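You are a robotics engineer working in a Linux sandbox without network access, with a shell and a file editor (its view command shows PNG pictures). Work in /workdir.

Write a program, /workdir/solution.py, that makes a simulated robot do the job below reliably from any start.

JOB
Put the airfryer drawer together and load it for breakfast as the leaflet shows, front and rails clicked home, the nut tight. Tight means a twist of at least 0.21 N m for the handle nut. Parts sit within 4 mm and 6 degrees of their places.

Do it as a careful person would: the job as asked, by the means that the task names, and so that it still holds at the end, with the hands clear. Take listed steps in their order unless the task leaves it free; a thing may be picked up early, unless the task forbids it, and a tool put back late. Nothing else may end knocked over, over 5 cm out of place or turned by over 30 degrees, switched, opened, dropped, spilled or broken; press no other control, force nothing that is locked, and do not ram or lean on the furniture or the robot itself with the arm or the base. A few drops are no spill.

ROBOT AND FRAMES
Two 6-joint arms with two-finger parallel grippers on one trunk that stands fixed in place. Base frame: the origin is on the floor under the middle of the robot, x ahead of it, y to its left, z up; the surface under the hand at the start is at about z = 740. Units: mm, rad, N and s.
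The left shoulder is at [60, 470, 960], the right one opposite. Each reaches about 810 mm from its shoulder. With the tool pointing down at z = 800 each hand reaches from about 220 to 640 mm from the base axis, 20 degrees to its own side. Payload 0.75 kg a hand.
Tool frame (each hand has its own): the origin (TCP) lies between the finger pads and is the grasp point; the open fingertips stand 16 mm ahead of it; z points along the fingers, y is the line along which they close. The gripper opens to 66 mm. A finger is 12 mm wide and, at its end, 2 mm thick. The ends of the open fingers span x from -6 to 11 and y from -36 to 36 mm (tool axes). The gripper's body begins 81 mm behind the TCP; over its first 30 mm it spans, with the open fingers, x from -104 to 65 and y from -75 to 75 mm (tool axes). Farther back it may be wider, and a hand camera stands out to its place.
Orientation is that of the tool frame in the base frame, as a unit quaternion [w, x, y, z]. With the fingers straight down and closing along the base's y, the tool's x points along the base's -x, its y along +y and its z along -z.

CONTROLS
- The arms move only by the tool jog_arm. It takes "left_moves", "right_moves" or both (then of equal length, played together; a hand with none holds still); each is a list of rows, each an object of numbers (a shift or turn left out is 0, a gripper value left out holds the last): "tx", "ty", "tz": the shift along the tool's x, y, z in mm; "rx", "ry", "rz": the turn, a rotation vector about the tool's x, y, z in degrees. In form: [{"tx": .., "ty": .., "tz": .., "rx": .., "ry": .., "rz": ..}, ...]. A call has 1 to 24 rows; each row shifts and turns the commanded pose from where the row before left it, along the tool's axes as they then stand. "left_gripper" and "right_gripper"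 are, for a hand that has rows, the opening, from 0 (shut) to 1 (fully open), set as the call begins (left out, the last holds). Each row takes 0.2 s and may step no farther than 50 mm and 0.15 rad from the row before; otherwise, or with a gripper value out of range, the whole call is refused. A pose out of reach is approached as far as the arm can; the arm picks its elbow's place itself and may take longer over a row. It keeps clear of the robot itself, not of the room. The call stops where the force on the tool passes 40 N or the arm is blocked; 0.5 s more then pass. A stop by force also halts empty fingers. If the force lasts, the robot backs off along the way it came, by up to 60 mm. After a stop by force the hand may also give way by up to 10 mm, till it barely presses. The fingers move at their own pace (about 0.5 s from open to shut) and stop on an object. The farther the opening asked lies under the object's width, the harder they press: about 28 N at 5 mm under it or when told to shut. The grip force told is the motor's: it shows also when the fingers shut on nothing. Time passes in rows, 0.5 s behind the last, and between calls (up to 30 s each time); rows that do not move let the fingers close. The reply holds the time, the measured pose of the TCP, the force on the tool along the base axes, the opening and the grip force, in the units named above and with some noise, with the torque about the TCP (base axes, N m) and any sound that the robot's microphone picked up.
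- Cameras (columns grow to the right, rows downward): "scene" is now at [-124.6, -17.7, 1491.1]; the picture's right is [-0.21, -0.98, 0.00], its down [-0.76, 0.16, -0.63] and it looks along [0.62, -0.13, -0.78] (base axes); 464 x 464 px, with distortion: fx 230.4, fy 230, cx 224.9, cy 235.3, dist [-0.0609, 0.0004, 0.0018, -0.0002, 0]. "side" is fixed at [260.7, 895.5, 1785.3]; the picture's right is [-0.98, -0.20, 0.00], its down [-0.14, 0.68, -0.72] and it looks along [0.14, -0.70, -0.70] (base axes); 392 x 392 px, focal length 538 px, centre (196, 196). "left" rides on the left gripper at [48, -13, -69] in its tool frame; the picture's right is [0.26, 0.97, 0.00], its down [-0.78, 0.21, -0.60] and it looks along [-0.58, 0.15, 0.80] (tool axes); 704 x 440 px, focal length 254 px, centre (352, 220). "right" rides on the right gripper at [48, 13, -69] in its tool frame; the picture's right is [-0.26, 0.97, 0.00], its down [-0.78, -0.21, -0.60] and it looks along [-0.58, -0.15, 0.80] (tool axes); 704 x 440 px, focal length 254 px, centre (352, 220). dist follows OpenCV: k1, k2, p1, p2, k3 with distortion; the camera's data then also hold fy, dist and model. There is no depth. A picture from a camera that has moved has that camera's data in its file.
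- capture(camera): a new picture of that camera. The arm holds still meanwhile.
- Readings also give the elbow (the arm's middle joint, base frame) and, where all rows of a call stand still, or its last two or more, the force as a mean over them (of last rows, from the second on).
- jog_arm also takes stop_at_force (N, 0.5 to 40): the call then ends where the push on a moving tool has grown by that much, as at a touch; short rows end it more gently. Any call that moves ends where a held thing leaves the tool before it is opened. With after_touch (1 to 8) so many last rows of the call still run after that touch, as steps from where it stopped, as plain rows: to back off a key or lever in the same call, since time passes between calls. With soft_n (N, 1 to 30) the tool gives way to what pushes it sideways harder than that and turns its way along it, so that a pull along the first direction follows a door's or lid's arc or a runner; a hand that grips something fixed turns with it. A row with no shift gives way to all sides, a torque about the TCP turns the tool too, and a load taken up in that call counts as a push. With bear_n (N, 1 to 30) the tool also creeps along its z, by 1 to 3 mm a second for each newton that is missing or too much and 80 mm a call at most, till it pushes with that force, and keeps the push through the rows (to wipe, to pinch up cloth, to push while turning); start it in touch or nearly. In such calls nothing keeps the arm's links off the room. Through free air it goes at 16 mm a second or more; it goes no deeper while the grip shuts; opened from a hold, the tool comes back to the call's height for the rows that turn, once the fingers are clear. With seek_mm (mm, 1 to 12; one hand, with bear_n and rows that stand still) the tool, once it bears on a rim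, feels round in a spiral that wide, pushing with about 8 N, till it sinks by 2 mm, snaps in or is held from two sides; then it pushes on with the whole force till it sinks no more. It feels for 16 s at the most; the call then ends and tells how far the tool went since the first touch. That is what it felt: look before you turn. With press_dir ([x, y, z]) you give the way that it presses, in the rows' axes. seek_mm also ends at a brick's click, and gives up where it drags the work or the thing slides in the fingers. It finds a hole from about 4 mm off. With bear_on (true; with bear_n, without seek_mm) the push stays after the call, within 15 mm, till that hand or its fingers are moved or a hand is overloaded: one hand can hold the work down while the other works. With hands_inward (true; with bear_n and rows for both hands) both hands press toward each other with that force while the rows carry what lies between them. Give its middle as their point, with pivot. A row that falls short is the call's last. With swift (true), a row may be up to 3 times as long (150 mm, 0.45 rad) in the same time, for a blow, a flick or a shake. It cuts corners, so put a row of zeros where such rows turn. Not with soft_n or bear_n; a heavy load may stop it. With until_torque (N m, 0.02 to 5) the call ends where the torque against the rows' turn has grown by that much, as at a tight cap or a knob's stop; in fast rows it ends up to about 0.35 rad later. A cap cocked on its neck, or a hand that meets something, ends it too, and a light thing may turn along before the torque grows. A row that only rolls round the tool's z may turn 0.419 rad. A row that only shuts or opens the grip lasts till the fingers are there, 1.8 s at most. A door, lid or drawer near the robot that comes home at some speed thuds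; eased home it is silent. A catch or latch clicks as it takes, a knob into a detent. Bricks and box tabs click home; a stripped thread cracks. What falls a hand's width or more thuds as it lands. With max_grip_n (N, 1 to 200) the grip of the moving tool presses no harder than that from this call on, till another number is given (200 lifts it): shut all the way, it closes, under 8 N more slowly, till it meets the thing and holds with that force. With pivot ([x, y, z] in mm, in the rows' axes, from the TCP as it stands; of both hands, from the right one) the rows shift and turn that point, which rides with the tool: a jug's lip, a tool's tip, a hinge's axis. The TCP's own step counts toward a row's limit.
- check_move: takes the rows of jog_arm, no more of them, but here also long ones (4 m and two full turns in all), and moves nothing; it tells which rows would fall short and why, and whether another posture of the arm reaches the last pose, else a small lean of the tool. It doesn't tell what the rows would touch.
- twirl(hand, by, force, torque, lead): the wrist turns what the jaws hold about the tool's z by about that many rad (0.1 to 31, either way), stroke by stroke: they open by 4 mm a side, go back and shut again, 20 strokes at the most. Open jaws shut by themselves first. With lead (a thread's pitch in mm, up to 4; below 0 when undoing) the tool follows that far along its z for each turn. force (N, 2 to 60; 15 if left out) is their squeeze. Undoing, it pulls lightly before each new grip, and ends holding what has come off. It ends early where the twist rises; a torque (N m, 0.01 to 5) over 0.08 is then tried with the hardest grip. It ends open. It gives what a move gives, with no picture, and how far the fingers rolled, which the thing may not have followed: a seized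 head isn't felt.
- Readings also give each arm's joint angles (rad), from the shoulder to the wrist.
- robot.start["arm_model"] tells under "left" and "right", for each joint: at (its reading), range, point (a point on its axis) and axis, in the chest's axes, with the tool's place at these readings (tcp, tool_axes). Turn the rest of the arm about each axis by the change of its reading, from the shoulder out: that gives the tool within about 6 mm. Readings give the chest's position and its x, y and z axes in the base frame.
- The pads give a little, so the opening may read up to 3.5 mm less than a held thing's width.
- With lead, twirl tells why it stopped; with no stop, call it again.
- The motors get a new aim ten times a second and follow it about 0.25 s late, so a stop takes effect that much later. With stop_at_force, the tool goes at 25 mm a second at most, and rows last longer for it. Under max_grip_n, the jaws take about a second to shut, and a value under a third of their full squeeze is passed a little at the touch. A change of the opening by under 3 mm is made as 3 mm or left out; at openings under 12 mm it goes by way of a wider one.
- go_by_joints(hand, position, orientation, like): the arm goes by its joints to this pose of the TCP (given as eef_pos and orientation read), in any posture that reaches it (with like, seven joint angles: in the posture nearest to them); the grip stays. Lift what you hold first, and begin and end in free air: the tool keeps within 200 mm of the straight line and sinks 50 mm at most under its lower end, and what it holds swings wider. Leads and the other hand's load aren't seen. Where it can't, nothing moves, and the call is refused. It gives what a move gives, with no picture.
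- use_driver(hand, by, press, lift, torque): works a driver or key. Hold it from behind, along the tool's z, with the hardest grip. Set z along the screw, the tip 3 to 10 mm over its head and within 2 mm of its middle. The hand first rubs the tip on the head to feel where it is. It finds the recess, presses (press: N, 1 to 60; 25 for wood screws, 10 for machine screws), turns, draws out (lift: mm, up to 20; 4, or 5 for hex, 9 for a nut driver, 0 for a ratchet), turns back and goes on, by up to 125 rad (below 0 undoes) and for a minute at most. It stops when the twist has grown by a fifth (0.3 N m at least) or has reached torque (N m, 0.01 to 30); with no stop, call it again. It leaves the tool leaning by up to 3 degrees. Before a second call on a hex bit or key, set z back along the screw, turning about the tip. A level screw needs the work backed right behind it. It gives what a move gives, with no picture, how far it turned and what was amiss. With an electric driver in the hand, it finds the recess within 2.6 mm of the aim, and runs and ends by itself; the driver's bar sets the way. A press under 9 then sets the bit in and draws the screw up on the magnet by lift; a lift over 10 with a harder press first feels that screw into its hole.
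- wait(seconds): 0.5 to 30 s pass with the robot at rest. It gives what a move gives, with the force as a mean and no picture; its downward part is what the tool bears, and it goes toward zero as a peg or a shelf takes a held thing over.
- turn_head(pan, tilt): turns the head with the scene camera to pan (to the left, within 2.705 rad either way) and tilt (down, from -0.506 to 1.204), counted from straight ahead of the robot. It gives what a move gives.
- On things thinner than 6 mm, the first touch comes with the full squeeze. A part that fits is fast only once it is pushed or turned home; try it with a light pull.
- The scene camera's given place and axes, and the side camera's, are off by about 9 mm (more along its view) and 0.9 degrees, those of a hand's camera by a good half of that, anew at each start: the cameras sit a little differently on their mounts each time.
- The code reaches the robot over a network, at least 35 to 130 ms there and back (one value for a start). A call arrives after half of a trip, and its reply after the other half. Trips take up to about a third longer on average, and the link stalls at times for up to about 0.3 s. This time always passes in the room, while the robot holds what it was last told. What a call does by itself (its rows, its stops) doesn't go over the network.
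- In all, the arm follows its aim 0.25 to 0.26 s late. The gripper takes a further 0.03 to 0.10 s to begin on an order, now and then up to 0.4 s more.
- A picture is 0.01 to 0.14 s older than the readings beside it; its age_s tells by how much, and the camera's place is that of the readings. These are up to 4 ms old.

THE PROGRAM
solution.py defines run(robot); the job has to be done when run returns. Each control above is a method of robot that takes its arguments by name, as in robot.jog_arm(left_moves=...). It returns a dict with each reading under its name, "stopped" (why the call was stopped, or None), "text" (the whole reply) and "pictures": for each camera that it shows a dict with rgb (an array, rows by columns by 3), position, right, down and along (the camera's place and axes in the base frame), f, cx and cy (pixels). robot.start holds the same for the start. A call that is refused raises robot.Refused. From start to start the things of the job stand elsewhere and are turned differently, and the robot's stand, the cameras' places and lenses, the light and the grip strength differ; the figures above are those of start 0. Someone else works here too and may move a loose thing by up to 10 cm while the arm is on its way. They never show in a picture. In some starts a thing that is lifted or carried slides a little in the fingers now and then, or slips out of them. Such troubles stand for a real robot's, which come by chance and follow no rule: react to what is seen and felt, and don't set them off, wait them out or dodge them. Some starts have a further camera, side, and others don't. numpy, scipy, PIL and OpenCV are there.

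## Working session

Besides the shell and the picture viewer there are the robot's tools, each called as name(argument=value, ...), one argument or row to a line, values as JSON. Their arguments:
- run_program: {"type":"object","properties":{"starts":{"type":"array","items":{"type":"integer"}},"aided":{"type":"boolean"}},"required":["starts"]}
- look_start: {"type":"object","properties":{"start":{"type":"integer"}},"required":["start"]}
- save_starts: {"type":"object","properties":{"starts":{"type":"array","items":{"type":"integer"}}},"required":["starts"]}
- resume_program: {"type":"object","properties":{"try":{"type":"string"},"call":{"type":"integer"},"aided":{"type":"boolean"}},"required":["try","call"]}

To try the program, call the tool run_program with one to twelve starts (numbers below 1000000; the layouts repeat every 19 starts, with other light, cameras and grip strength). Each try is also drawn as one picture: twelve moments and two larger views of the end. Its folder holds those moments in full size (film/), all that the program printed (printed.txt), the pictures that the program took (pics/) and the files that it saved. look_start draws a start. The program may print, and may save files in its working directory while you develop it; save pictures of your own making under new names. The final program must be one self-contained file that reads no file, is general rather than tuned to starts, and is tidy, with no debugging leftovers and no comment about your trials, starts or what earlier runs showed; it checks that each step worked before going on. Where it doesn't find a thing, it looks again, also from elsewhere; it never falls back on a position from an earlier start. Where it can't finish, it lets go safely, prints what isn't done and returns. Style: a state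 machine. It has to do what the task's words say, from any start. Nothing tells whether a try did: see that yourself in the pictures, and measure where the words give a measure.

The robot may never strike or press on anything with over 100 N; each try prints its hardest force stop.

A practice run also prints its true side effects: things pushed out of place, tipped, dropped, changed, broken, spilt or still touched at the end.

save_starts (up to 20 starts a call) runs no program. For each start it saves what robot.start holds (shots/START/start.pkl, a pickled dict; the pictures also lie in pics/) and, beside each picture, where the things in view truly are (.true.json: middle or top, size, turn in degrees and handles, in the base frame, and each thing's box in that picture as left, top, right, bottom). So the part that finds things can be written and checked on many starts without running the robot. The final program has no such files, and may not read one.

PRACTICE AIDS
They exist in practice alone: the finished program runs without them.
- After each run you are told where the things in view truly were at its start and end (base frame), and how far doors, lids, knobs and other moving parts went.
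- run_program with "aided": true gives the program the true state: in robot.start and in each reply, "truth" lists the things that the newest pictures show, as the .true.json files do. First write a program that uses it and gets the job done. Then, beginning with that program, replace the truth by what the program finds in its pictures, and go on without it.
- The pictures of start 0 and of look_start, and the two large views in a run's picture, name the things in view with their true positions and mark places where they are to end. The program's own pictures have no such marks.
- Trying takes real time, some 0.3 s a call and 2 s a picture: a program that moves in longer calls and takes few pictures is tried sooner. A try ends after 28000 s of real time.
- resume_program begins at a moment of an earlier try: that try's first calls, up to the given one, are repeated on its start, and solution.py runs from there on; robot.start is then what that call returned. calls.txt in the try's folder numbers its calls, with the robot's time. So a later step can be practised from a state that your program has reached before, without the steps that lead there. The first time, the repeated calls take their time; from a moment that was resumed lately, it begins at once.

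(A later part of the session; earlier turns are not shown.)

run_program(
  starts=[330,320,315,323,327,312],
  aided=true,
)

```text
start 330: the program ran to its end; ended at 1927 s after 1113 calls; force stops 0; side effects: none; picture: runs/048_start330/film.png
truly, at the start (base frame, mm): fryer pan middle [590.0, -210.0, 789.0], turned -163.0 degrees; drawer handle middle [415.0, -330.0, 757.0], turned -90.0 degrees; crisper plate middle [623.0, 112.0, 769.0], turned -105.0 degrees; teal egg mould middle [386.0, 294.0, 765.0], turned -38.0 degrees; orange egg mould middle [315.0, 60.0, 766.0], turned 121.0 degrees; orange egg mould middle [485.0, 294.0, 765.0], turned -70.0 degrees; teal egg mould middle [407.0, 151.0, 768.0], turned -33.0 degrees; sausage spit middle [486.0, -455.0, 763.0], turned -90.0 degrees; sausage spit middle [486.0, -495.0, 763.0], turned -90.0 degrees; sausage spit middle [486.0, -535.0, 763.0], turned -90.0 degrees; sausage spit middle [486.0, -575.0, 763.0], turned -90.0 degrees; drawer front middle [550.0, -354.0, 790.0], turned -90.0 degrees; handle nut middle [358.0, -330.0, 755.0], turned -90.0 degrees; notched rail middle [403.0, -139.0, 753.0], turned 87.0 degrees; notched rail middle [363.0, -150.0, 761.0], turned -90.0 degrees; white kitchen board middle [490.0, -170.0, 755.0], turned -90.0 degrees
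truly, at the end (base frame, mm): fryer pan middle [418.0, -31.0, 789.0], turned -79.0 degrees; drawer handle middle [448.0, -184.0, 812.0], turned -81.0 degrees; crisper plate middle [416.0, -22.0, 777.0], turned -79.0 degrees; teal egg mould middle [390.0, -72.0, 772.0], turned 170.0 degrees; orange egg mould middle [372.0, 15.0, 772.0], turned 48.0 degrees; orange egg mould middle [460.0, -58.0, 772.0], turned 170.0 degrees; teal egg mould middle [443.0, 30.0, 772.0], turned -82.0 degrees; sausage spit middle [400.0, 39.0, 832.0], turned -79.0 degrees; sausage spit middle [417.0, -40.0, 832.0], turned -79.0 degrees; sausage spit middle [408.0, 0.0, 832.0], turned -78.0 degrees; sausage spit middle [423.0, -79.0, 832.0], turned -79.0 degrees; drawer front middle [440.0, -138.0, 800.0], turned -78.0 degrees; handle nut middle [442.0, -150.0, 829.0], turned -59.0 degrees; notched rail middle [493.0, -4.0, 827.0], turned 102.0 degrees; notched rail middle [339.0, -35.0, 827.0], turned -78.0 degrees
[911] fetch: the right hand was stopped in lifting: stopped in row 7 (right hand): the held thin
[912] recover: the spit has left the fingers
[1112] The drawer is put together and loaded.
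JUDGE 14/14 seen, worst 2.6 
calls 1113 clock 1927 real 1357 cpu 251 troubles 2

start 320: the program ran to its end; ended at 2174 s after 1310 calls; force stops 0; side effects: none; picture: runs/048_start320/film.png
truly, at the start (base frame, mm): fryer pan middle [623.0, 130.0, 789.0], turned -88.0 degrees; drawer handle middle [344.0, -271.0, 757.0], turned -70.0 degrees; crisper plate middle [557.0, 342.0, 773.0], turned -89.0 degrees; teal egg mould middle [369.0, 229.0, 768.0], turned 3.0 degrees; orange egg mould middle [305.0, 412.0, 765.0], turned 9.0 degrees; orange egg mould middle [400.0, 403.0, 768.0], turned -89.0 degrees; teal egg mould middle [515.0, 483.0, 768.0], turned -18.0 degrees; sausage spit middle [494.0, -204.0, 763.0], turned -89.0 degrees; sausage spit middle [495.0, -244.0, 763.0], turned -89.0 degrees; sausage spit middle [496.0, -284.0, 763.0], turned -89.0 degrees; sausage spit middle [496.0, -324.0, 763.0], turned -89.0 degrees; drawer front middle [545.0, -58.0, 772.0], turned 14.0 degrees; handle nut middle [363.0, -82.0, 755.0], turned -89.0 degrees; notched rail middle [411.0, 44.0, 753.0], turned -102.0 degrees; notched rail middle [365.0, 98.0, 761.0], turned -89.0 degrees; white kitchen board middle [492.0, 80.0, 755.0], turned -89.0 degrees
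truly, at the end (base frame, mm): fryer pan middle [423.0, -8.0, 789.0], turned 164.0 degrees; drawer handle middle [273.0, 37.0, 812.0], turned 161.0 degrees; crisper plate middle [434.0, -10.0, 777.0], turned 163.0 degrees; teal egg mould middle [467.0, -57.0, 772.0], turned 111.0 degrees; orange egg mould middle [380.0, -32.0, 772.0], turned 122.0 degrees; orange egg mould middle [487.0, 12.0, 772.0], turned 152.0 degrees; teal egg mould middle [401.0, 37.0, 772.0], turned -76.0 degrees; sausage spit middle [417.0, 0.0, 832.0], turned 164.0 degrees; sausage spit middle [494.0, -23.0, 832.0], turned 164.0 degrees; sausage spit middle [455.0, -11.0, 832.0], turned 164.0 degrees; sausage spit middle [378.0, 11.0, 832.0], turned 164.0 degrees; drawer front middle [318.0, 23.0, 800.0], turned 164.0 degrees; handle nut middle [306.0, 26.0, 829.0], turned -112.0 degrees; notched rail middle [412.0, -86.0, 827.0], turned 164.0 degrees; notched rail middle [456.0, 64.0, 827.0], turned -16.0 degrees
[1045] check: the rail does not sit in its place
[1309] The drawer is put together and loaded.
JUDGE 14/14 seen, worst 2.0 
calls 1310 clock 2174 real 1463 cpu 247 troubles 1

start 315: the program ran to its end; ended at 1869 s after 1139 calls; force stops 0; side effects: none; picture: runs/048_start315/film.png
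truly, at the start (base frame, mm): fryer pan middle [579.0, -33.0, 789.0], turned 72.0 degrees; drawer handle middle [410.0, -162.0, 757.0], turned -77.0 degrees; crisper plate middle [605.0, 207.0, 769.0], turned -6.0 degrees; teal egg mould middle [315.0, 185.0, 766.0], turned -6.0 degrees; orange egg mould middle [313.0, 411.0, 765.0], turned -103.0 degrees; orange egg mould middle [491.0, 523.0, 760.0], turned -116.0 degrees; teal egg mould middle [439.0, 396.0, 768.0], turned -94.0 degrees; sausage spit middle [486.0, -304.0, 763.0], turned -90.0 degrees; sausage spit middle [486.0, -344.0, 763.0], turned -90.0 degrees; sausage spit middle [486.0, -384.0, 763.0], turned -90.0 degrees; sausage spit middle [486.0, -424.0, 763.0], turned -90.0 degrees; drawer front middle [550.0, -204.0, 790.0], turned -90.0 degrees; handle nut middle [358.0, -180.0, 755.0], turned -90.0 degrees; notched rail middle [433.0, 11.0, 753.0], turned 97.0 degrees; notched rail middle [363.0, 0.0, 761.0], turned -90.0 degrees; white kitchen board middle [490.0, -20.0, 755.0], turned -90.0 degrees
truly, at the end (base frame, mm): fryer pan middle [414.0, 5.0, 789.0], turned 173.0 degrees; drawer handle middle [260.0, 27.0, 812.0], turned 170.0 degrees; crisper plate middle [427.0, 3.0, 777.0], turned -7.0 degrees; teal egg mould middle [467.0, -38.0, 772.0], turned 105.0 degrees; orange egg mould middle [377.0, -27.0, 772.0], turned 3.0 degrees; orange egg mould middle [476.0, 33.0, 772.0], turned 147.0 degrees; teal egg mould middle [386.0, 44.0, 772.0], turned -178.0 degrees; sausage spit middle [487.0, 3.0, 832.0], turned 173.0 degrees; sausage spit middle [447.0, 8.0, 832.0], turned 173.0 degrees; sausage spit middle [408.0, 13.0, 832.0], turned 173.0 degrees; sausage spit middle [368.0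, 17.0, 832.0], turned 173.0 degrees; drawer front middle [306.0, 20.0, 800.0], turned 173.0 degrees; handle nut middle [294.0, 21.0, 828.0], turned 175.0 degrees; notched rail middle [416.0, -74.0, 827.0], turned -7.0 degrees; notched rail middle [436.0, 82.0, 827.0], turned -7.0 degrees
[1138] The drawer is put together and loaded.
JUDGE 14/14 seen, worst 3.4 handle[-1 -3  0]y-3t0 spit[-2 -3  0]y0t0
calls 1139 clock 1869 real 1265 cpu 191 troubles 0

start 323: the program ran to its end; ended at 1995 s after 1173 calls; force stops 0; side effects: none; picture: runs/048_start323/film.png
truly, at the start (base frame, mm): fryer pan middle [495.0, -111.0, 789.0], turned -90.0 degrees; drawer handle middle [365.0, -280.0, 757.0], turned -90.0 degrees; crisper plate middle [535.0, 117.0, 773.0], turned -19.0 degrees; teal egg mould middle [280.0, 211.0, 768.0], turned -127.0 degrees; orange egg mould middle [352.0, 76.0, 768.0], turned -170.0 degrees; orange egg mould middle [360.0, 167.0, 768.0], turned 88.0 degrees; teal egg mould middle [411.0, 311.0, 768.0], turned 70.0 degrees; sausage spit middle [436.0, -404.0, 763.0], turned -90.0 degrees; sausage spit middle [436.0, -444.0, 763.0], turned -90.0 degrees; sausage spit middle [436.0, -484.0, 763.0], turned -90.0 degrees; sausage spit middle [436.0, -524.0, 763.0], turned -90.0 degrees; drawer front middle [500.0, -304.0, 790.0], turned -90.0 degrees; handle nut middle [308.0, -280.0, 755.0], turned -90.0 degrees; notched rail middle [365.0, -100.0, 761.0], turned -90.0 degrees; notched rail middle [322.0, -116.0, 753.0], turned 82.0 degrees; white kitchen board middle [440.0, -120.0, 755.0], turned -90.0 degrees
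truly, at the end (base frame, mm): fryer pan middle [385.0, -77.0, 789.0], turned -68.0 degrees; drawer handle middle [442.0, -223.0, 812.0], turned -71.0 degrees; crisper plate middle [382.0, -66.0, 777.0], turned -68.0 degrees; teal egg mould middle [399.0, -11.0, 772.0], turned -178.0 degrees; orange egg mould middle [433.0, -94.0, 772.0], turned 139.0 degrees; orange egg mould middle [332.0, -38.0, 772.0], turned 51.0 degrees; teal egg mould middle [365.0, -121.0, 772.0], turned 110.0 degrees; sausage spit middle [371.0, -48.0, 832.0], turned -69.0 degrees; sausage spit middle [384.0, -86.0, 832.0], turned -69.0 degrees; sausage spit middle [355.0, -11.0, 832.0], turned -69.0 degrees; sausage spit middle [399.0, -123.0, 832.0], turned -69.0 degrees; drawer front middle [425.0, -179.0, 800.0], turned -68.0 degrees; handle nut middle [430.0, -190.0, 829.0], turned -64.0 degrees; notched rail middle [308.0, -95.0, 827.0], turned -69.0 degrees; notched rail middle [454.0, -37.0, 827.0], turned 112.0 degrees; orange t-shirt middle [634.0, 554.0, 775.0], its own corners (two of the hem, then the upper outer ends) [[693.0, 579.0, 741.0], [643.0, 532.0, 741.0], [528.0, 565.0, 741.0], [609.0, 593.0, 741.0]], the middle of its top edge [618.0, 575.0, 817.0], 17% lying open
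[267] push_home: the front did not click home
[1172] The drawer is put together and loaded.
JUDGE 14/14 seen, worst 2.5 
calls 1173 clock 1994 real 1397 cpu 219 troubles 1

start 327: the program ran to its end; ended at 1744 s after 1052 calls; force stops 0; side effects: none; picture: runs/048_start327/film.png
truly, at the start (base frame, mm): fryer pan middle [495.0, -111.0, 789.0], turned -90.0 degrees; drawer handle middle [365.0, -280.0, 757.0], turned -90.0 degrees; crisper plate middle [545.0, 127.0, 773.0], turned -69.0 degrees; teal egg mould middle [277.0, 242.0, 768.0], turned 124.0 degrees; orange egg mould middle [298.0, 123.0, 768.0], turned -108.0 degrees; orange egg mould middle [355.0, 205.0, 768.0], turned -90.0 degrees; teal egg mould middle [472.0, 381.0, 760.0], turned -95.0 degrees; sausage spit middle [436.0, -404.0, 763.0], turned -90.0 degrees; sausage spit middle [436.0, -444.0, 763.0], turned -90.0 degrees; sausage spit middle [436.0, -484.0, 763.0], turned -90.0 degrees; sausage spit middle [436.0, -524.0, 763.0], turned -90.0 degrees; drawer front middle [500.0, -304.0, 790.0], turned -90.0 degrees; handle nut middle [308.0, -280.0, 755.0], turned -90.0 degrees; notched rail middle [365.0, -100.0, 761.0], turned -90.0 degrees; notched rail middle [313.0, -100.0, 761.0], turned -90.0 degrees; white kitchen board middle [440.0, -120.0, 755.0], turned -90.0 degrees
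truly, at the end (base frame, mm): fryer pan middle [399.0, -34.0, 789.0], turned -62.0 degrees; drawer handle middle [472.0, -172.0, 812.0], turned -65.0 degrees; crisper plate middle [394.0, -25.0, 777.0], turned -62.0 degrees; teal egg mould middle [404.0, 32.0, 772.0], turned 75.0 degrees; orange egg mould middle [341.0, -2.0, 772.0], turned -81.0 degrees; orange egg mould middle [447.0, -47.0, 772.0], turned -148.0 degrees; teal egg mould middle [383.0, -81.0, 772.0], turned -96.0 degrees; sausage spit middle [362.0, 28.0, 832.0], turned -62.0 degrees; sausage spit middle [419.0, -77.0, 832.0], turned -62.0 degrees; sausage spit middle [381.0, -7.0, 832.0], turned -62.0 degrees; sausage spit middle [399.0, -43.0, 832.0], turned -62.0 degrees; drawer front middle [451.0, -130.0, 800.0], turned -62.0 degrees; handle nut middle [457.0, -141.0, 829.0], turned -72.0 degrees; notched rail middle [463.0, 14.0, 827.0], turned -62.0 degrees; notched rail middle [325.0, -61.0, 827.0], turned -62.0 degrees; orange t-shirt middle [634.0, 554.0, 775.0], its own corners (two of the hem, then the upper outer ends) [[693.0, 579.0, 741.0], [643.0, 532.0, 741.0], [528.0, 565.0, 741.0], [609.0, 593.0, 741.0]], the middle of its top edge [618.0, 575.0, 817.0], 17% lying open
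[1051] The drawer is put together and loaded.
JUDGE 14/14 seen, worst 2.3 
calls 1052 clock 1744 real 1221 cpu 181 troubles 0

start 312: the program ran to its end; ended at 2073 s after 1193 calls; force stops 0; side effects: none; picture: runs/048_start312/film.png
truly, at the start (base frame, mm): fryer pan middle [610.0, 56.0, 789.0], turned -102.0 degrees; drawer handle middle [351.0, -220.0, 757.0], turned 176.0 degrees; crisper plate middle [572.0, 382.0, 773.0], turned 82.0 degrees; teal egg mould middle [327.0, 328.0, 768.0], turned 30.0 degrees; orange egg mould middle [365.0, 179.0, 768.0], turned 87.0 degrees; orange egg mould middle [405.0, 341.0, 768.0], turned -91.0 degrees; teal egg mould middle [428.0, 534.0, 760.0], turned -120.0 degrees; sausage spit middle [474.0, -270.0, 763.0], turned -91.0 degrees; sausage spit middle [473.0, -310.0, 763.0], turned -91.0 degrees; sausage spit middle [472.0, -350.0, 763.0], turned -91.0 degrees; sausage spit middle [471.0, -390.0, 763.0], turned -91.0 degrees; drawer front middle [540.0, -171.0, 790.0], turned -91.0 degrees; handle nut middle [348.0, -143.0, 755.0], turned -91.0 degrees; notched rail middle [409.0, 36.0, 761.0], turned -91.0 degrees; notched rail middle [357.0, 37.0, 761.0], turned -91.0 degrees; white kitchen board middle [484.0, 15.0, 755.0], turned -91.0 degrees
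truly, at the end (base frame, mm): fryer pan middle [409.0, -38.0, 789.0], turned -169.0 degrees; drawer handle middle [256.0, -67.0, 812.0], turned -171.0 degrees; crisper plate middle [422.0, -35.0, 777.0], turned 11.0 degrees; teal egg mould middle [473.0, -62.0, 772.0], turned -94.0 degrees; orange egg mould middle [459.0, 9.0, 772.0], turned 59.0 degrees; orange egg mould middle [384.0, -79.0, 772.0], turned -79.0 degrees; teal egg mould middle [371.0, -9.0, 772.0], turned 160.0 degrees; sausage spit middle [439.0, -27.0, 832.0], turned -169.0 degrees; sausage spit middle [361.0, -42.0, 832.0], turned -169.0 degrees; sausage spit middle [400.0, -34.0, 832.0], turned -169.0 degrees; sausage spit middle [479.0, -19.0, 832.0], turned -169.0 degrees; drawer front middle [302.0, -58.0, 800.0], turned -169.0 degrees; handle nut middle [290.0, -61.0, 829.0], turned 139.0 degrees; notched rail middle [435.0, -113.0, 827.0], turned 11.0 degrees; notched rail middle [406.0, 42.0, 827.0], turned 11.0 degrees
[234] fetch: the front is no longer before the fingers
[726] check: the plate does not sit in its place
[1192] The drawer is put together and loaded.
JUDGE 14/14 seen, worst 2.0 
calls 1193 clock 2072 real 1439 cpu 251 troubles 2
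```

```bash
cd /workdir/dev; export OMP_NUM_THREADS=1 OPENBLAS_NUM_THREADS=1 PYTHONPATH=.:$PYTHONPATH; cp -r ../src /tmp/src_048; cat drags.py; python3 drags.py 048; python3 ends.py 048
```

```text
from lib import *
import re
class Dummy: Refused=ValueError
for run in sys.argv[1:]:
  for d in sorted(glob.glob(f'/workdir/runs/{run}*/trace.txt')):
    tag=d.split('/')[-2];S=[(int(m[1]),m[2]) for m in re.finditer(r'\[(\d+)\] == (\w+)',open(d).read())]
    R=None
    for k,(n,name) in enumerate(S):
        if name!='drag': continue
        nxt=[m for m,nm in S[k+1:] if nm in('arrange','fetch')]
        if not nxt or S[k+1][1]!='search': continue
        R=R or Replay(tag)
        g=lambda n:thaw(open(folder(tag)+f'/state_{n}.pk','rb').read(),R).world
        a,b,c=g(n),g(S[k+1][0]),g(nxt[0])
        cs=box(-95,118,-80,80,0,1);dev=np.linalg.norm((apply(b.pan.T,cs)-apply(c.pan.T,cs))[:,:2],axis=1).max()
        print(tag[-3:],n,pp(a.pan.T),pp(b.pan.T),pp(c.pan.T),f'go {np.linalg.norm((b.pan.T-a.pan.T)[:2,3]):.0f} turn {wrap(yaw_of(b.pan.T)-yaw_of(a.pan.T))/DEG:.0f} lag {wrap(yaw_of(c.pan.T)-yaw_of(b.pan.T))/DEG:.0f} dev {dev:.0f}')
312 84 (637,77,-101) (460,35,-161) (460,36,-161) go 183 turn -59 lag -0 dev 1
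312 133 (460,36,-161) (458,40,-164) (459,39,-164) go 5 turn -3 lag 0 dev 2
312 178 (459,40,-164) (457,12,-172) (465,21,-171) go 28 turn -8 lag 2 dev 15
312 204 (465,21,-171) (447,-22,-171) (448,-24,-169) go 46 turn -0 lag 1 dev 5
315 101 (587,-43,72) (444,7,178) (449,-0,177) go 152 turn 106 lag -1 dev 10
320 167 (620,153,-87) (446,-3,-162) (441,-4,-162) go 234 turn -75 lag 1 dev 6
320 239 (441,-4,-162) (442,-10,167) (442,-8,168) go 6 turn -31 lag 1 dev 3
323 114 (510,-92,-89) (408,-46,-44) (414,-56,-44) go 112 turn 45 lag -1 dev 13
323 147 (414,-56,-44) (386,-28,-60) (397,-40,-60) go 40 turn -15 lag 0 dev 16
327 84 (502,-95,-90) (393,-7,-59) (402,-20,-59) go 141 turn 31 lag -0 dev 17
330 124 (598,-202,-163) (414,3,-72) (414,-3,-71) go 276 turn 90 lag 1 dev 8
312 plate [-1.5 -0.4]y0 own [-1.4 -0.2] moulds [-1.2 -0.2] max 1.6 own [-1.2  0. ] handle 0.9y-1.8 own -2.3 spit y [-0.6 -0.4 -1.  -1. ] own -0.7
315 plate [-1.2  0.8]y0 own [-0.9  0.8] moulds [-0.7  0.8] max 1.5 own [-0.8  1.1] handle 1.7y-2.6 own -3.3 spit y [-2.5 -2.3 -2.2 -1. ] own -2.1
320 plate [ 0.3 -1.1]y-1 own [ 0.6 -1.1] moulds [ 0.6 -1. ] max 1.4 own [ 0.3 -1.1] handle 1.1y-2.7 own -2.9 spit y [-1.4 -0.9 -1.5 -1. ] own -0.7
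323 plate [0.3 1.1]y0 own [0.6 1.8] moulds [0.4 1.3] max 2.3 own [0.8 1.7] handle 0.8y-2.6 own -2.9 spit y [2.  0.1 0.7 0.5] own 1.0
327 plate [ 1.3 -0.4]y-0 own [ 1.3 -0.3] moulds [ 0.8 -0.4] max 1.2 own [ 1.6 -0.2] handle 1.8y-3.4 own -3.6 spit y [ 1.1  1.4  1.2 -0.1] own 1.1
330 plate [ 2.5 -0.4]y-0 own [ 2.  -0.5] moulds [ 1.8 -0. ] max 2.6 own [ 1.9 -0.4] handle 1.3y-2.4 own -2.6 spit y [ 0.5  1.5  0.6 -0.3] own 0.4
```

run_program(
  starts=[313,314,316,317,318,319,321,322,324,325,326,328],
  aided=true,
)

```text
start 313: the program ran to its end; ended at 2092 s after 1243 calls; force stops 0; side effects: none; picture: runs/049_start313/film.png
truly, at the start (base frame, mm): fryer pan middle [614.0, -111.0, 789.0], turned 108.0 degrees; drawer handle middle [348.0, -358.0, 757.0], turned -1.0 degrees; crisper plate middle [639.0, 199.0, 769.0], turned -99.0 degrees; teal egg mould middle [441.0, 40.0, 768.0], turned 4.0 degrees; orange egg mould middle [332.0, 278.0, 768.0], turned 92.0 degrees; orange egg mould middle [503.0, 308.0, 768.0], turned 113.0 degrees; teal egg mould middle [431.0, 299.0, 768.0], turned 75.0 degrees; sausage spit middle [486.0, -405.0, 763.0], turned -90.0 degrees; sausage spit middle [486.0, -445.0, 763.0], turned -90.0 degrees; sausage spit middle [486.0, -485.0, 763.0], turned -90.0 degrees; sausage spit middle [486.0, -525.0, 763.0], turned -90.0 degrees; drawer front middle [550.0, -304.0, 790.0], turned -90.0 degrees; handle nut middle [358.0, -280.0, 755.0], turned -90.0 degrees; notched rail middle [415.0, -100.0, 761.0], turned -90.0 degrees; notched rail middle [365.0, -82.0, 753.0], turned 76.0 degrees; white kitchen board middle [490.0, -120.0, 755.0], turned -90.0 degrees
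truly, at the end (base frame, mm): fryer pan middle [427.0, -47.0, 789.0], turned -101.0 degrees; drawer handle middle [396.0, -200.0, 812.0], turned -104.0 degrees; crisper plate middle [431.0, -36.0, 777.0], turned -101.0 degrees; teal egg mould middle [475.0, 1.0, 772.0], turned -108.0 degrees; orange egg mould middle [404.0, 15.0, 772.0], turned 81.0 degrees; orange egg mould middle [458.0, -87.0, 772.0], turned 176.0 degrees; teal egg mould middle [387.0, -74.0, 772.0], turned 107.0 degrees; sausage spit middle [436.0, 24.0, 832.0], turned -101.0 degrees; sausage spit middle [428.0, -16.0, 832.0], turned -101.0 degrees; sausage spit middle [414.0, -93.0, 832.0], turned -101.0 degrees; sausage spit middle [421.0, -54.0, 832.0], turned -101.0 degrees; drawer front middle [406.0, -154.0, 800.0], turned -101.0 degrees; handle nut middle [403.0, -166.0, 829.0], turned 121.0 degrees; notched rail middle [506.0, -51.0, 827.0], turned 79.0 degrees; notched rail middle [352.0, -20.0, 827.0], turned 79.0 degrees
[67] fetch: the rail has left the fingers
[999] check: the rail does not sit in its place
[1242] The drawer is put together and loaded.
JUDGE 14/14 seen, worst 2.1 
calls 1243 clock 2092 real 2002 cpu 233 troubles 2

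start 314: the program ran to its end; ended at 2114 s after 1184 calls; force stops 0; side effects: none; picture: runs/049_start314/film.png
truly, at the start (base frame, mm): fryer pan middle [545.0, -69.0, 789.0], turned 60.0 degrees; drawer handle middle [265.0, -385.0, 754.0], turned 91.0 degrees; crisper plate middle [534.0, 286.0, 773.0], turned -49.0 degrees; teal egg mould middle [277.0, 139.0, 768.0], turned 36.0 degrees; orange egg mould middle [404.0, 125.0, 768.0], turned 133.0 degrees; orange egg mould middle [355.0, 255.0, 768.0], turned -90.0 degrees; teal egg mould middle [354.0, 377.0, 768.0], turned 105.0 degrees; sausage spit middle [436.0, -355.0, 763.0], turned -90.0 degrees; sausage spit middle [436.0, -395.0, 763.0], turned -90.0 degrees; sausage spit middle [436.0, -435.0, 763.0], turned -90.0 degrees; sausage spit middle [436.0, -475.0, 763.0], turned -90.0 degrees; drawer front middle [500.0, -254.0, 790.0], turned -90.0 degrees; handle nut middle [294.0, -215.0, 755.0], turned -100.0 degrees; notched rail middle [365.0, -50.0, 761.0], turned -90.0 degrees; notched rail middle [313.0, -50.0, 761.0], turned -90.0 degrees; white kitchen board middle [440.0, -70.0, 755.0], turned -90.0 degrees
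truly, at the end (base frame, mm): fryer pan middle [400.0, -51.0, 789.0], turned -33.0 degrees; drawer handle middle [531.0, -138.0, 812.0], turned -36.0 degrees; crisper plate middle [391.0, -46.0, 777.0], turned -34.0 degrees; teal egg mould middle [374.0, 9.0, 772.0], turned 48.0 degrees; orange egg mould middle [334.0, -51.0, 772.0], turned 118.0 degrees; orange egg mould middle [449.0, -41.0, 772.0], turned -166.0 degrees; teal egg mould middle [409.0, -101.0, 772.0], turned 174.0 degrees; sausage spit middle [439.0, -82.0, 832.0], turned -34.0 degrees; sausage spit middle [338.0, -15.0, 832.0], turned -34.0 degrees; sausage spit middle [373.0, -36.0, 832.0], turned -34.0 degrees; sausage spit middle [405.0, -59.0, 832.0], turned -34.0 degrees; drawer front middle [492.0, -111.0, 800.0], turned -33.0 degrees; handle nut middle [502.0, -118.0, 829.0], turned 176.0 degrees; notched rail middle [348.0, -110.0, 827.0], turned 147.0 degrees; notched rail middle [434.0, 21.0, 827.0], turned -34.0 degrees
[226] fetch: the fingers did not get the handle
[1063] fetch: the right hand was stopped in lifting: stopped in row 6 (right hand): the held thin
[1064] recover: the spit has left the fingers
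[1088] fit_in: the pan is not where it was
[1105] fit_in: the pan is not where it was
[1142] fit_in: the pan is not where it was
[1183] The drawer is put together and loaded.
JUDGE 14/14 seen, worst 2.5 
calls 1184 clock 2114 real 2058 cpu 236 troubles 6

start 316: the program ran to its end; ended at 1777 s after 1069 calls; force stops 0; side effects: none; picture: runs/049_start316/film.png
truly, at the start (base frame, mm): fryer pan middle [541.0, 19.0, 789.0], turned -177.0 degrees; drawer handle middle [370.0, -171.0, 757.0], turned -91.0 degrees; crisper plate middle [554.0, 221.0, 769.0], turned -9.0 degrees; teal egg mould middle [328.0, 142.0, 768.0], turned 63.0 degrees; orange egg mould middle [301.0, 223.0, 768.0], turned -25.0 degrees; orange egg mould middle [495.0, 402.0, 768.0], turned 163.0 degrees; teal egg mould middle [356.0, 320.0, 768.0], turned 120.0 degrees; sausage spit middle [440.0, -297.0, 763.0], turned -91.0 degrees; sausage spit middle [439.0, -337.0, 763.0], turned -91.0 degrees; sausage spit middle [439.0, -377.0, 763.0], turned -91.0 degrees; sausage spit middle [438.0, -417.0, 763.0], turned -91.0 degrees; drawer front middle [504.0, -197.0, 790.0], turned -91.0 degrees; handle nut middle [313.0, -171.0, 755.0], turned -91.0 degrees; notched rail middle [371.0, 9.0, 761.0], turned -91.0 degrees; notched rail middle [319.0, 9.0, 761.0], turned -91.0 degrees; white kitchen board middle [446.0, -12.0, 755.0], turned -91.0 degrees
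truly, at the end (base frame, mm): fryer pan middle [393.0, 0.0, 789.0], turned -178.0 degrees; drawer handle middle [237.0, -5.0, 812.0], turned 179.0 degrees; crisper plate middle [406.0, -1.0, 777.0], turned 2.0 degrees; teal egg mould middle [452.0, -35.0, 772.0], turned 112.0 degrees; orange egg mould middle [362.0, -38.0, 772.0], turned 36.0 degrees; orange egg mould middle [450.0, 37.0, 772.0], turned 43.0 degrees; teal egg mould middle [360.0, 34.0, 772.0], turned 107.0 degrees; sausage spit middle [465.0, 8.0, 832.0], turned -178.0 degrees; sausage spit middle [425.0, 6.0, 832.0], turned -178.0 degrees; sausage spit middle [385.0, 5.0, 832.0], turned -178.0 degrees; sausage spit middle [345.0, 3.0, 832.0], turned -178.0 degrees; drawer front middle [283.0, -4.0, 800.0], turned -178.0 degrees; handle nut middle [271.0, -5.0, 829.0], turned -152.0 degrees; notched rail middle [407.0, -78.0, 827.0], turned -178.0 degrees; notched rail middle [401.0, 79.0, 827.0], turned 2.0 degrees
[635] check: the plate does not sit in its place
[1068] The drawer is put together and loaded.
JUDGE 14/14 seen, worst 2.1 
calls 1069 clock 1777 real 1687 cpu 200 troubles 1

start 317: the program ran to its end; ended at 1927 s after 1151 calls; force stops 0; side effects: none; picture: runs/049_start317/film.png
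truly, at the start (base frame, mm): fryer pan middle [600.0, -137.0, 789.0], turned 168.0 degrees; drawer handle middle [415.0, -280.0, 757.0], turned -90.0 degrees; crisper plate middle [630.0, 116.0, 769.0], turned -106.0 degrees; teal egg mould middle [336.0, 220.0, 768.0], turned 70.0 degrees; orange egg mould middle [408.0, 70.0, 768.0], turned 82.0 degrees; orange egg mould middle [407.0, 349.0, 764.0], turned -180.0 degrees; teal egg mould middle [483.0, 289.0, 768.0], turned -96.0 degrees; sausage spit middle [486.0, -405.0, 763.0], turned -90.0 degrees; sausage spit middle [486.0, -445.0, 763.0], turned -90.0 degrees; sausage spit middle [486.0, -485.0, 763.0], turned -90.0 degrees; sausage spit middle [486.0, -525.0, 763.0], turned -90.0 degrees; drawer front middle [550.0, -304.0, 790.0], turned -90.0 degrees; handle nut middle [366.0, -261.0, 755.0], turned 171.0 degrees; notched rail middle [415.0, -100.0, 761.0], turned -90.0 degrees; notched rail middle [363.0, -100.0, 761.0], turned -90.0 degrees; white kitchen board middle [490.0, -120.0, 755.0], turned -90.0 degrees
truly, at the end (base frame, mm): fryer pan middle [424.0, -32.0, 789.0], turned -81.0 degrees; drawer handle middle [446.0, -187.0, 812.0], turned -84.0 degrees; crisper plate middle [423.0, -22.0, 777.0], turned -81.0 degrees; teal egg mould middle [451.0, 29.0, 772.0], turned 3.0 degrees; orange egg mould middle [381.0, 17.0, 772.0], turned -44.0 degrees; orange egg mould middle [466.0, -61.0, 772.0], turned 40.0 degrees; teal egg mould middle [395.0, -72.0, 772.0], turned -105.0 degrees; sausage spit middle [408.0, 38.0, 832.0], turned -81.0 degrees; sausage spit middle [415.0, -2.0, 832.0], turned -81.0 degrees; sausage spit middle [421.0, -41.0, 832.0], turned -81.0 degrees; sausage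 spit middle [427.0, -81.0, 832.0], turned -81.0 degrees; drawer front middle [440.0, -140.0, 800.0], turned -81.0 degrees; handle nut middle [442.0, -152.0, 829.0], turned 159.0 degrees; notched rail middle [500.0, -9.0, 827.0], turned 99.0 degrees; notched rail middle [345.0, -32.0, 827.0], turned -81.0 degrees
[1150] The drawer is put together and loaded.
JUDGE 14/14 seen, worst 2.6 
calls 1151 clock 1927 real 1869 cpu 223 troubles 0

start 318: the program ran to its end; ended at 1867 s after 1163 calls; force stops 0; side effects: none; picture: runs/049_start318/film.png
truly, at the start (base frame, mm): fryer pan middle [629.0, -145.0, 789.0], turned -89.0 degrees; drawer handle middle [326.0, -423.0, 757.0], turned -52.0 degrees; crisper plate middle [551.0, 189.0, 773.0], turned 61.0 degrees; teal egg mould middle [338.0, 88.0, 768.0], turned 131.0 degrees; orange egg mould middle [335.0, 186.0, 768.0], turned -38.0 degrees; orange egg mould middle [532.0, 384.0, 760.0], turned 96.0 degrees; teal egg mould middle [405.0, 285.0, 768.0], turned -90.0 degrees; sausage spit middle [486.0, -404.0, 763.0], turned -90.0 degrees; sausage spit middle [486.0, -444.0, 763.0], turned -90.0 degrees; sausage spit middle [486.0, -484.0, 763.0], turned -90.0 degrees; sausage spit middle [486.0, -524.0, 763.0], turned -90.0 degrees; drawer front middle [550.0, -304.0, 790.0], turned -90.0 degrees; handle nut middle [358.0, -280.0, 755.0], turned -90.0 degrees; notched rail middle [415.0, -100.0, 761.0], turned -90.0 degrees; notched rail middle [363.0, -100.0, 761.0], turned -90.0 degrees; white kitchen board middle [490.0, -120.0, 755.0], turned -90.0 degrees
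truly, at the end (base frame, mm): fryer pan middle [445.0, -33.0, 789.0], turned -50.0 degrees; drawer handle middle [546.0, -153.0, 812.0], turned -53.0 degrees; crisper plate middle [439.0, -24.0, 777.0], turned 130.0 degrees; teal egg mould middle [437.0, 34.0, 772.0], turned 175.0 degrees; orange egg mould middle [382.0, -13.0, 772.0], turned -41.0 degrees; orange egg mould middle [496.0, -35.0, 772.0], turned -15.0 degrees; teal egg mould middle [441.0, -82.0, 772.0], turned -40.0 degrees; sausage spit middle [396.0, 19.0, 832.0], turned -50.0 degrees; sausage spit middle [475.0, -71.0, 832.0], turned -50.0 degrees; sausage spit middle [422.0, -12.0, 832.0], turned -50.0 degrees; sausage spit middle [449.0, -41.0, 832.0], turned -50.0 degrees; drawer front middle [516.0, -116.0, 800.0], turned -50.0 degrees; handle nut middle [524.0, -125.0, 829.0], turned -28.0 degrees; notched rail middle [498.0, 27.0, 827.0], turned -50.0 degrees; notched rail middle [378.0, -75.0, 827.0], turned -50.0 degrees
[909] push_home: the rail did not click home
[1162] The drawer is put together and loaded.
JUDGE 14/14 seen, worst 3.1 spit[0 3 0]y0t0
calls 1163 clock 1867 real 1823 cpu 216 troubles 1

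start 319: the program ran to its end; ended at 1946 s after 1118 calls; force stops 0; side effects: none; picture: runs/049_start319/film.png
truly, at the start (base frame, mm): fryer pan middle [572.0, -29.0, 789.0], turned 77.0 degrees; drawer handle middle [305.0, -166.0, 749.0], turned 97.0 degrees; crisper plate middle [590.0, 236.0, 773.0], turned -151.0 degrees; teal egg mould middle [341.0, 111.0, 768.0], turned -32.0 degrees; orange egg mould middle [357.0, 200.0, 768.0], turned 21.0 degrees; orange egg mould middle [397.0, 288.0, 768.0], turned -88.0 degrees; teal egg mould middle [444.0, 409.0, 768.0], turned 59.0 degrees; sausage spit middle [495.0, -319.0, 763.0], turned -88.0 degrees; sausage spit middle [496.0, -359.0, 763.0], turned -88.0 degrees; sausage spit middle [498.0, -399.0, 763.0], turned -88.0 degrees; sausage spit middle [499.0, -439.0, 763.0], turned -88.0 degrees; drawer front middle [556.0, -217.0, 790.0], turned -88.0 degrees; handle nut middle [369.0, -216.0, 755.0], turned -102.0 degrees; notched rail middle [416.0, -17.0, 761.0], turned -88.0 degrees; notched rail middle [364.0, -18.0, 761.0], turned -88.0 degrees; white kitchen board middle [491.0, -35.0, 755.0], turned -88.0 degrees
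truly, at the end (base frame, mm): fryer pan middle [411.0, -1.0, 789.0], turned 169.0 degrees; drawer handle middle [258.0, 29.0, 812.0], turned 167.0 degrees; crisper plate middle [425.0, -3.0, 777.0], turned 169.0 degrees; teal egg mould middle [387.0, 41.0, 772.0], turned -16.0 degrees; orange egg mould middle [476.0, 23.0, 772.0], turned -3.0 degrees; orange egg mould middle [374.0, -31.0, 772.0], turned -40.0 degrees; teal egg mould middle [462.0, -47.0, 772.0], turned 140.0 degrees; sausage spit middle [365.0, 12.0, 832.0], turned 169.0 degrees; sausage spit middle [404.0, 4.0, 832.0], turned 169.0 degrees; sausage spit middle [444.0, -2.0, 832.0], turned 169.0 degrees; sausage spit middle [483.0, -10.0, 832.0], turned 169.0 degrees; drawer front middle [304.0, 20.0, 800.0], turned 169.0 degrees; handle nut middle [292.0, 22.0, 828.0], turned -1.0 degrees; notched rail middle [437.0, 74.0, 827.0], turned 169.0 degrees; notched rail middle [408.0, -80.0, 827.0], turned 169.0 degrees
[673] check: the plate does not sit in its place
[1117] The drawer is put together and loaded.
JUDGE 14/14 seen, worst 3.0 mould[-3  1  0]y0t0
calls 1118 clock 1946 real 1874 cpu 220 troubles 1

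start 321: the program ran to its end; ended at 2009 s after 1174 calls; force stops 0; side effects: none; picture: runs/049_start321/film.png
truly, at the start (base frame, mm): fryer pan middle [596.0, -104.0, 789.0], turned 0.0 degrees; drawer handle middle [309.0, -408.0, 754.0], turned 77.0 degrees; crisper plate middle [625.0, 154.0, 769.0], turned -97.0 degrees; teal egg mould middle [431.0, 60.0, 768.0], turned 56.0 degrees; orange egg mould middle [343.0, 130.0, 768.0], turned -17.0 degrees; orange egg mould middle [405.0, 205.0, 768.0], turned -90.0 degrees; teal egg mould middle [449.0, 297.0, 768.0], turned 129.0 degrees; sausage spit middle [486.0, -405.0, 763.0], turned -90.0 degrees; sausage spit middle [486.0, -445.0, 763.0], turned -90.0 degrees; sausage spit middle [486.0, -485.0, 763.0], turned -90.0 degrees; sausage spit middle [486.0, -525.0, 763.0], turned -90.0 degrees; drawer front middle [550.0, -304.0, 790.0], turned -90.0 degrees; handle nut middle [358.0, -280.0, 755.0], turned -90.0 degrees; notched rail middle [415.0, -100.0, 761.0], turned -90.0 degrees; notched rail middle [363.0, -100.0, 761.0], turned -90.0 degrees; white kitchen board middle [490.0, -120.0, 755.0], turned -90.0 degrees
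truly, at the end (base frame, mm): fryer pan middle [402.0, -47.0, 789.0], turned -97.0 degrees; drawer handle middle [381.0, -202.0, 812.0], turned -100.0 degrees; crisper plate middle [405.0, -36.0, 777.0], turned -98.0 degrees; teal egg mould middle [447.0, 3.0, 772.0], turned 35.0 degrees; orange egg mould middle [375.0, 13.0, 772.0], turned -99.0 degrees; orange egg mould middle [435.0, -86.0, 772.0], turned 159.0 degrees; teal egg mould middle [363.0, -76.0, 772.0], turned 122.0 degrees; sausage spit middle [407.0, 24.0, 832.0], turned -97.0 degrees; sausage spit middle [403.0, -15.0, 832.0], turned -97.0 degrees; sausage spit middle [391.0, -94.0, 832.0], turned -97.0 degrees; sausage spit middle [398.0, -55.0, 832.0], turned -97.0 degrees; drawer front middle [388.0, -156.0, 800.0], turned -97.0 degrees; handle nut middle [386.0, -168.0, 829.0], turned -114.0 degrees; notched rail middle [325.0, -26.0, 827.0], turned -97.0 degrees; notched rail middle [481.0, -46.0, 827.0], turned -97.0 degrees
[1173] The drawer is put together and loaded.
JUDGE 14/14 seen, worst 3.0 mould[1 3 0]y0t0
calls 1174 clock 2008 real 2019 cpu 274 troubles 0

start 322: the program ran to its end; ended at 2071 s after 1243 calls; force stops 0; side effects: none; picture: runs/049_start322/film.png
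truly, at the start (base frame, mm): fryer pan middle [530.0, 47.0, 789.0], turned -175.0 degrees; drawer handle middle [379.0, -145.0, 757.0], turned 75.0 degrees; crisper plate middle [532.0, 285.0, 773.0], turned 74.0 degrees; teal egg mould middle [322.0, 217.0, 768.0], turned -106.0 degrees; orange egg mould middle [278.0, 443.0, 768.0], turned -2.0 degrees; orange egg mould middle [429.0, 483.0, 765.0], turned -144.0 degrees; teal egg mould middle [349.0, 426.0, 768.0], turned -89.0 degrees; sausage spit middle [440.0, -263.0, 763.0], turned -89.0 degrees; sausage spit middle [441.0, -303.0, 763.0], turned -89.0 degrees; sausage spit middle [441.0, -343.0, 763.0], turned -89.0 degrees; sausage spit middle [442.0, -383.0, 763.0], turned -89.0 degrees; drawer front middle [503.0, -161.0, 790.0], turned -89.0 degrees; handle nut middle [310.0, -140.0, 755.0], turned -89.0 degrees; notched rail middle [365.0, 41.0, 761.0], turned -89.0 degrees; notched rail middle [313.0, 40.0, 761.0], turned -89.0 degrees; white kitchen board middle [440.0, 22.0, 755.0], turned -89.0 degrees
truly, at the end (base frame, mm): fryer pan middle [380.0, 13.0, 789.0], turned 168.0 degrees; drawer handle middle [227.0, 43.0, 812.0], turned 169.0 degrees; crisper plate middle [394.0, 9.0, 777.0], turned -12.0 degrees; teal egg mould middle [431.0, -36.0, 772.0], turned -41.0 degrees; orange egg mould middle [446.0, 35.0, 772.0], turned -145.0 degrees; orange egg mould middle [343.0, -17.0, 772.0], turned -142.0 degrees; teal egg mould middle [358.0, 54.0, 772.0], turned -132.0 degrees; sausage spit middle [374.0, 20.0, 832.0], turned 168.0 degrees; sausage spit middle [412.0, 10.0, 832.0], turned 168.0 degrees; sausage spit middle [334.0, 28.0, 832.0], turned 168.0 degrees; sausage spit middle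 [452.0, 4.0, 832.0], turned 168.0 degrees; drawer front middle [273.0, 35.0, 800.0], turned 168.0 degrees; handle nut middle [261.0, 38.0, 829.0], turned 119.0 degrees; notched rail middle [407.0, 88.0, 827.0], turned -12.0 degrees; notched rail middle [375.0, -66.0, 827.0], turned 168.0 degrees
[514] straighten: the left hand was stopped: the pose is out of reach
[1241] The drawer is put together and loaded.
JUDGE 14/14 seen, worst 3.8 plate[-3  1  0]y0t0 mould[-4  1  0]y0t0 mould[-3  1  0]y0t0 mould[-4  1  0]y0t0 mould[-3  0  0]y0t0
calls 1242 clock 2070 real 1961 cpu 211 troubles 1

start 324: the program ran to its end; ended at 2350 s after 1361 calls; force stops 0; side effects: none; picture: runs/049_start324/film.png
truly, at the start (base frame, mm): fryer pan middle [545.0, -61.0, 789.0], turned -90.0 degrees; drawer handle middle [415.0, -230.0, 757.0], turned -90.0 degrees; crisper plate middle [559.0, 236.0, 773.0], turned 88.0 degrees; teal egg mould middle [330.0, 223.0, 768.0], turned 18.0 degrees; orange egg mould middle [330.0, 355.0, 768.0], turned 148.0 degrees; orange egg mould middle [406.0, 274.0, 768.0], turned -96.0 degrees; teal egg mould middle [504.0, 490.0, 760.0], turned 124.0 degrees; sausage spit middle [486.0, -355.0, 763.0], turned -90.0 degrees; sausage spit middle [486.0, -395.0, 763.0], turned -90.0 degrees; sausage spit middle [486.0, -435.0, 763.0], turned -90.0 degrees; sausage spit middle [486.0, -475.0, 763.0], turned -90.0 degrees; drawer front middle [550.0, -254.0, 790.0], turned -90.0 degrees; handle nut middle [371.0, -212.0, 755.0], turned -100.0 degrees; notched rail middle [415.0, -50.0, 761.0], turned -90.0 degrees; notched rail middle [363.0, -50.0, 761.0], turned -90.0 degrees; white kitchen board middle [490.0,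 -70.0, 755.0], turned -90.0 degrees
truly, at the end (base frame, mm): fryer pan middle [443.0, -37.0, 789.0], turned -65.0 degrees; drawer handle middle [510.0, -178.0, 812.0], turned -64.0 degrees; crisper plate middle [438.0, -24.0, 777.0], turned 115.0 degrees; teal egg mould middle [451.0, 32.0, 772.0], turned -30.0 degrees; orange egg mould middle [490.0, -49.0, 772.0], turned 26.0 degrees; orange egg mould middle [386.0, 1.0, 772.0], turned -111.0 degrees; teal egg mould middle [424.0, -80.0, 772.0], turned 137.0 degrees; sausage spit middle [425.0, -9.0, 832.0], turned -65.0 degrees; sausage spit middle [409.0, 27.0, 832.0], turned -65.0 degrees; sausage spit middle [460.0, -81.0, 832.0], turned -65.0 degrees; sausage spit middle [442.0, -46.0, 832.0], turned -65.0 degrees; drawer front middle [489.0, -136.0, 800.0], turned -65.0 degrees; handle nut middle [494.0, -147.0, 829.0], turned -20.0 degrees; notched rail middle [509.0, 7.0, 827.0], turned -65.0 degrees; notched rail middle [367.0, -60.0, 827.0], turned -65.0 degrees
[224] fetch: the handle is not where it was
[257] decide: there is no way to put the handle in
[1064] check: the rail does not sit in its place
[1360] The drawer is put together and loaded.
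JUDGE 14/14 seen, worst 3.2 mould[-3  2  0]y0t0
calls 1361 clock 2350 real 2246 cpu 297 troubles 3

start 325: the program ran to its end; ended at 2085 s after 1259 calls; force stops 0; side effects: none; picture: runs/049_start325/film.png
truly, at the start (base frame, mm): fryer pan middle [588.0, -123.0, 789.0], turned 131.0 degrees; drawer handle middle [416.0, -290.0, 757.0], turned -88.0 degrees; crisper plate middle [599.0, 175.0, 769.0], turned 176.0 degrees; teal egg mould middle [322.0, 49.0, 768.0], turned -21.0 degrees; orange egg mould middle [321.0, 221.0, 768.0], turned -70.0 degrees; orange egg mould middle [475.0, 300.0, 768.0], turned -176.0 degrees; teal egg mould middle [479.0, 380.0, 760.0], turned 146.0 degrees; sausage spit middle [491.0, -413.0, 763.0], turned -88.0 degrees; sausage spit middle [493.0, -453.0, 763.0], turned -88.0 degrees; sausage spit middle [494.0, -493.0, 763.0], turned -88.0 degrees; sausage spit middle [495.0, -533.0, 763.0], turned -88.0 degrees; drawer front middle [552.0, -310.0, 790.0], turned -88.0 degrees; handle nut middle [343.0, -303.0, 755.0], turned 43.0 degrees; notched rail middle [411.0, -110.0, 761.0], turned -88.0 degrees; notched rail middle [359.0, -112.0, 761.0], turned -88.0 degrees; white kitchen board middle [486.0, -128.0, 755.0], turned -88.0 degrees
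truly, at the end (base frame, mm): fryer pan middle [408.0, -39.0, 789.0], turned -11.0 degrees; drawer handle middle [562.0, -69.0, 812.0], turned -13.0 degrees; crisper plate middle [398.0, -39.0, 777.0], turned 169.0 degrees; teal egg mould middle [361.0, 5.0, 772.0], turned -74.0 degrees; orange egg mould middle [450.0, -12.0, 772.0], turned -140.0 degrees; orange egg mould middle [348.0, -65.0, 772.0], turned 167.0 degrees; teal egg mould middle [436.0, -83.0, 772.0], turned -138.0 degrees; sausage spit middle [338.0, -30.0, 832.0], turned -11.0 degrees; sausage spit middle [377.0, -38.0, 832.0], turned -11.0 degrees; sausage spit middle [416.0, -45.0, 832.0], turned -11.0 degrees; sausage spit middle [456.0, -52.0, 832.0], turned -11.0 degrees; drawer front middle [516.0, -60.0, 800.0], turned -11.0 degrees; handle nut middle [528.0, -62.0, 829.0], turned 145.0 degrees; notched rail middle [412.0, 40.0, 827.0], turned 169.0 degrees; notched rail middle [382.0, -114.0, 827.0], turned 169.0 degrees
[1258] The drawer is put together and loaded.
JUDGE 14/14 seen, worst 3.1 mould[ 3 -1  0]y0t0 mould[ 2 -2  0]y0t0
calls 1259 clock 2085 real 2024 cpu 242 troubles 0

start 326: the program ran to its end; ended at 2110 s after 1245 calls; force stops 0; side effects: none; picture: runs/049_start326/film.png
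truly, at the start (base frame, mm): fryer pan middle [623.0, -133.0, 789.0], turned 96.0 degrees; drawer handle middle [315.0, -375.0, 755.0], turned 106.0 degrees; crisper plate middle [589.0, 145.0, 773.0], turned 146.0 degrees; teal egg mould middle [360.0, 281.0, 768.0], turned 158.0 degrees; orange egg mould middle [327.0, 155.0, 768.0], turned 35.0 degrees; orange egg mould middle [409.0, 185.0, 768.0], turned 164.0 degrees; teal egg mould middle [482.0, 335.0, 768.0], turned -140.0 degrees; sausage spit middle [486.0, -398.0, 763.0], turned -90.0 degrees; sausage spit middle [486.0, -438.0, 763.0], turned -90.0 degrees; sausage spit middle [486.0, -478.0, 763.0], turned -90.0 degrees; sausage spit middle [486.0, -518.0, 763.0], turned -90.0 degrees; drawer front middle [550.0, -297.0, 790.0], turned -90.0 degrees; handle nut middle [357.0, -273.0, 755.0], turned -90.0 degrees; notched rail middle [414.0, -93.0, 761.0], turned -90.0 degrees; notched rail middle [355.0, -78.0, 753.0], turned -100.0 degrees; white kitchen board middle [489.0, -113.0, 755.0], turned -90.0 degrees
truly, at the end (base frame, mm): fryer pan middle [426.0, -36.0, 789.0], turned -75.0 degrees; drawer handle middle [469.0, -186.0, 812.0], turned -73.0 degrees; crisper plate middle [425.0, -24.0, 777.0], turned 105.0 degrees; teal egg mould middle [448.0, 30.0, 772.0], turned 94.0 degrees; orange egg mould middle [472.0, -58.0, 772.0], turned -68.0 degrees; orange egg mould middle [378.0, 10.0, 772.0], turned 109.0 degrees; teal egg mould middle [402.0, -76.0, 772.0], turned -125.0 degrees; sausage spit middle [405.0, 33.0, 832.0], turned -75.0 degrees; sausage spit middle [425.0, -44.0, 832.0], turned -75.0 degrees; sausage spit middle [414.0, -5.0, 832.0], turned -75.0 degrees; sausage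 spit middle [436.0, -82.0, 832.0], turned -75.0 degrees; drawer front middle [455.0, -141.0, 800.0], turned -75.0 degrees; handle nut middle [458.0, -153.0, 829.0], turned -52.0 degrees; notched rail middle [499.0, -4.0, 827.0], turned -75.0 degrees; notched rail middle [347.0, -45.0, 827.0], turned -75.0 degrees
[1244] The drawer is put together and loaded.
JUDGE 14/14 seen, worst 2.9 
calls 1245 clock 2110 real 2103 cpu 243 troubles 0

start 328: the program ran to its end; ended at 1772 s after 1063 calls; force stops 0; side effects: none; picture: runs/049_start328/film.png
truly, at the start (base frame, mm): fryer pan middle [538.0, -15.0, 789.0], turned 178.0 degrees; drawer handle middle [437.0, -258.0, 757.0], turned -4.0 degrees; crisper plate middle [570.0, 361.0, 769.0], turned -29.0 degrees; teal egg mould middle [466.0, 156.0, 768.0], turned -66.0 degrees; orange egg mould middle [325.0, 323.0, 768.0], turned 121.0 degrees; orange egg mould middle [401.0, 306.0, 768.0], turned -91.0 degrees; teal egg mould middle [402.0, 386.0, 768.0], turned -91.0 degrees; sausage spit middle [476.0, -304.0, 763.0], turned -91.0 degrees; sausage spit middle [475.0, -344.0, 763.0], turned -91.0 degrees; sausage spit middle [475.0, -384.0, 763.0], turned -91.0 degrees; sausage spit middle [474.0, -424.0, 763.0], turned -91.0 degrees; drawer front middle [541.0, -204.0, 790.0], turned -91.0 degrees; handle nut middle [330.0, -175.0, 755.0], turned 89.0 degrees; notched rail middle [408.0, 1.0, 761.0], turned -91.0 degrees; notched rail middle [343.0, 5.0, 753.0], turned -90.0 degrees; white kitchen board middle [482.0, -20.0, 755.0], turned -91.0 degrees
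truly, at the end (base frame, mm): fryer pan middle [406.0, -7.0, 789.0], turned -171.0 degrees; drawer handle middle [252.0, -31.0, 812.0], turned -173.0 degrees; crisper plate middle [419.0, -6.0, 777.0], turned -171.0 degrees; teal egg mould middle [469.0, -34.0, 772.0], turned -45.0 degrees; orange egg mould middle [457.0, 37.0, 772.0], turned 21.0 degrees; orange egg mould middle [381.0, -48.0, 772.0], turned 95.0 degrees; teal egg mould middle [368.0, 22.0, 772.0], turned -129.0 degrees; sausage spit middle [437.0, 4.0, 832.0], turned -171.0 degrees; sausage spit middle [358.0, -9.0, 832.0], turned -171.0 degrees; sausage spit middle [398.0, -3.0, 832.0], turned -171.0 degrees; sausage spit middle [476.0, 10.0, 832.0], turned -171.0 degrees; drawer front middle [298.0, -24.0, 800.0], turned -171.0 degrees; handle nut middle [286.0, -26.0, 829.0], turned 18.0 degrees; notched rail middle [430.0, -82.0, 827.0], turned -171.0 degrees; notched rail middle [405.0, 73.0, 827.0], turned -171.0 degrees
[60] fetch: the rail is no longer before the fingers
[1062] The drawer is put together and loaded.
JUDGE 14/14 seen, worst 2.5 
calls 1063 clock 1772 real 1742 cpu 197 troubles 1
```

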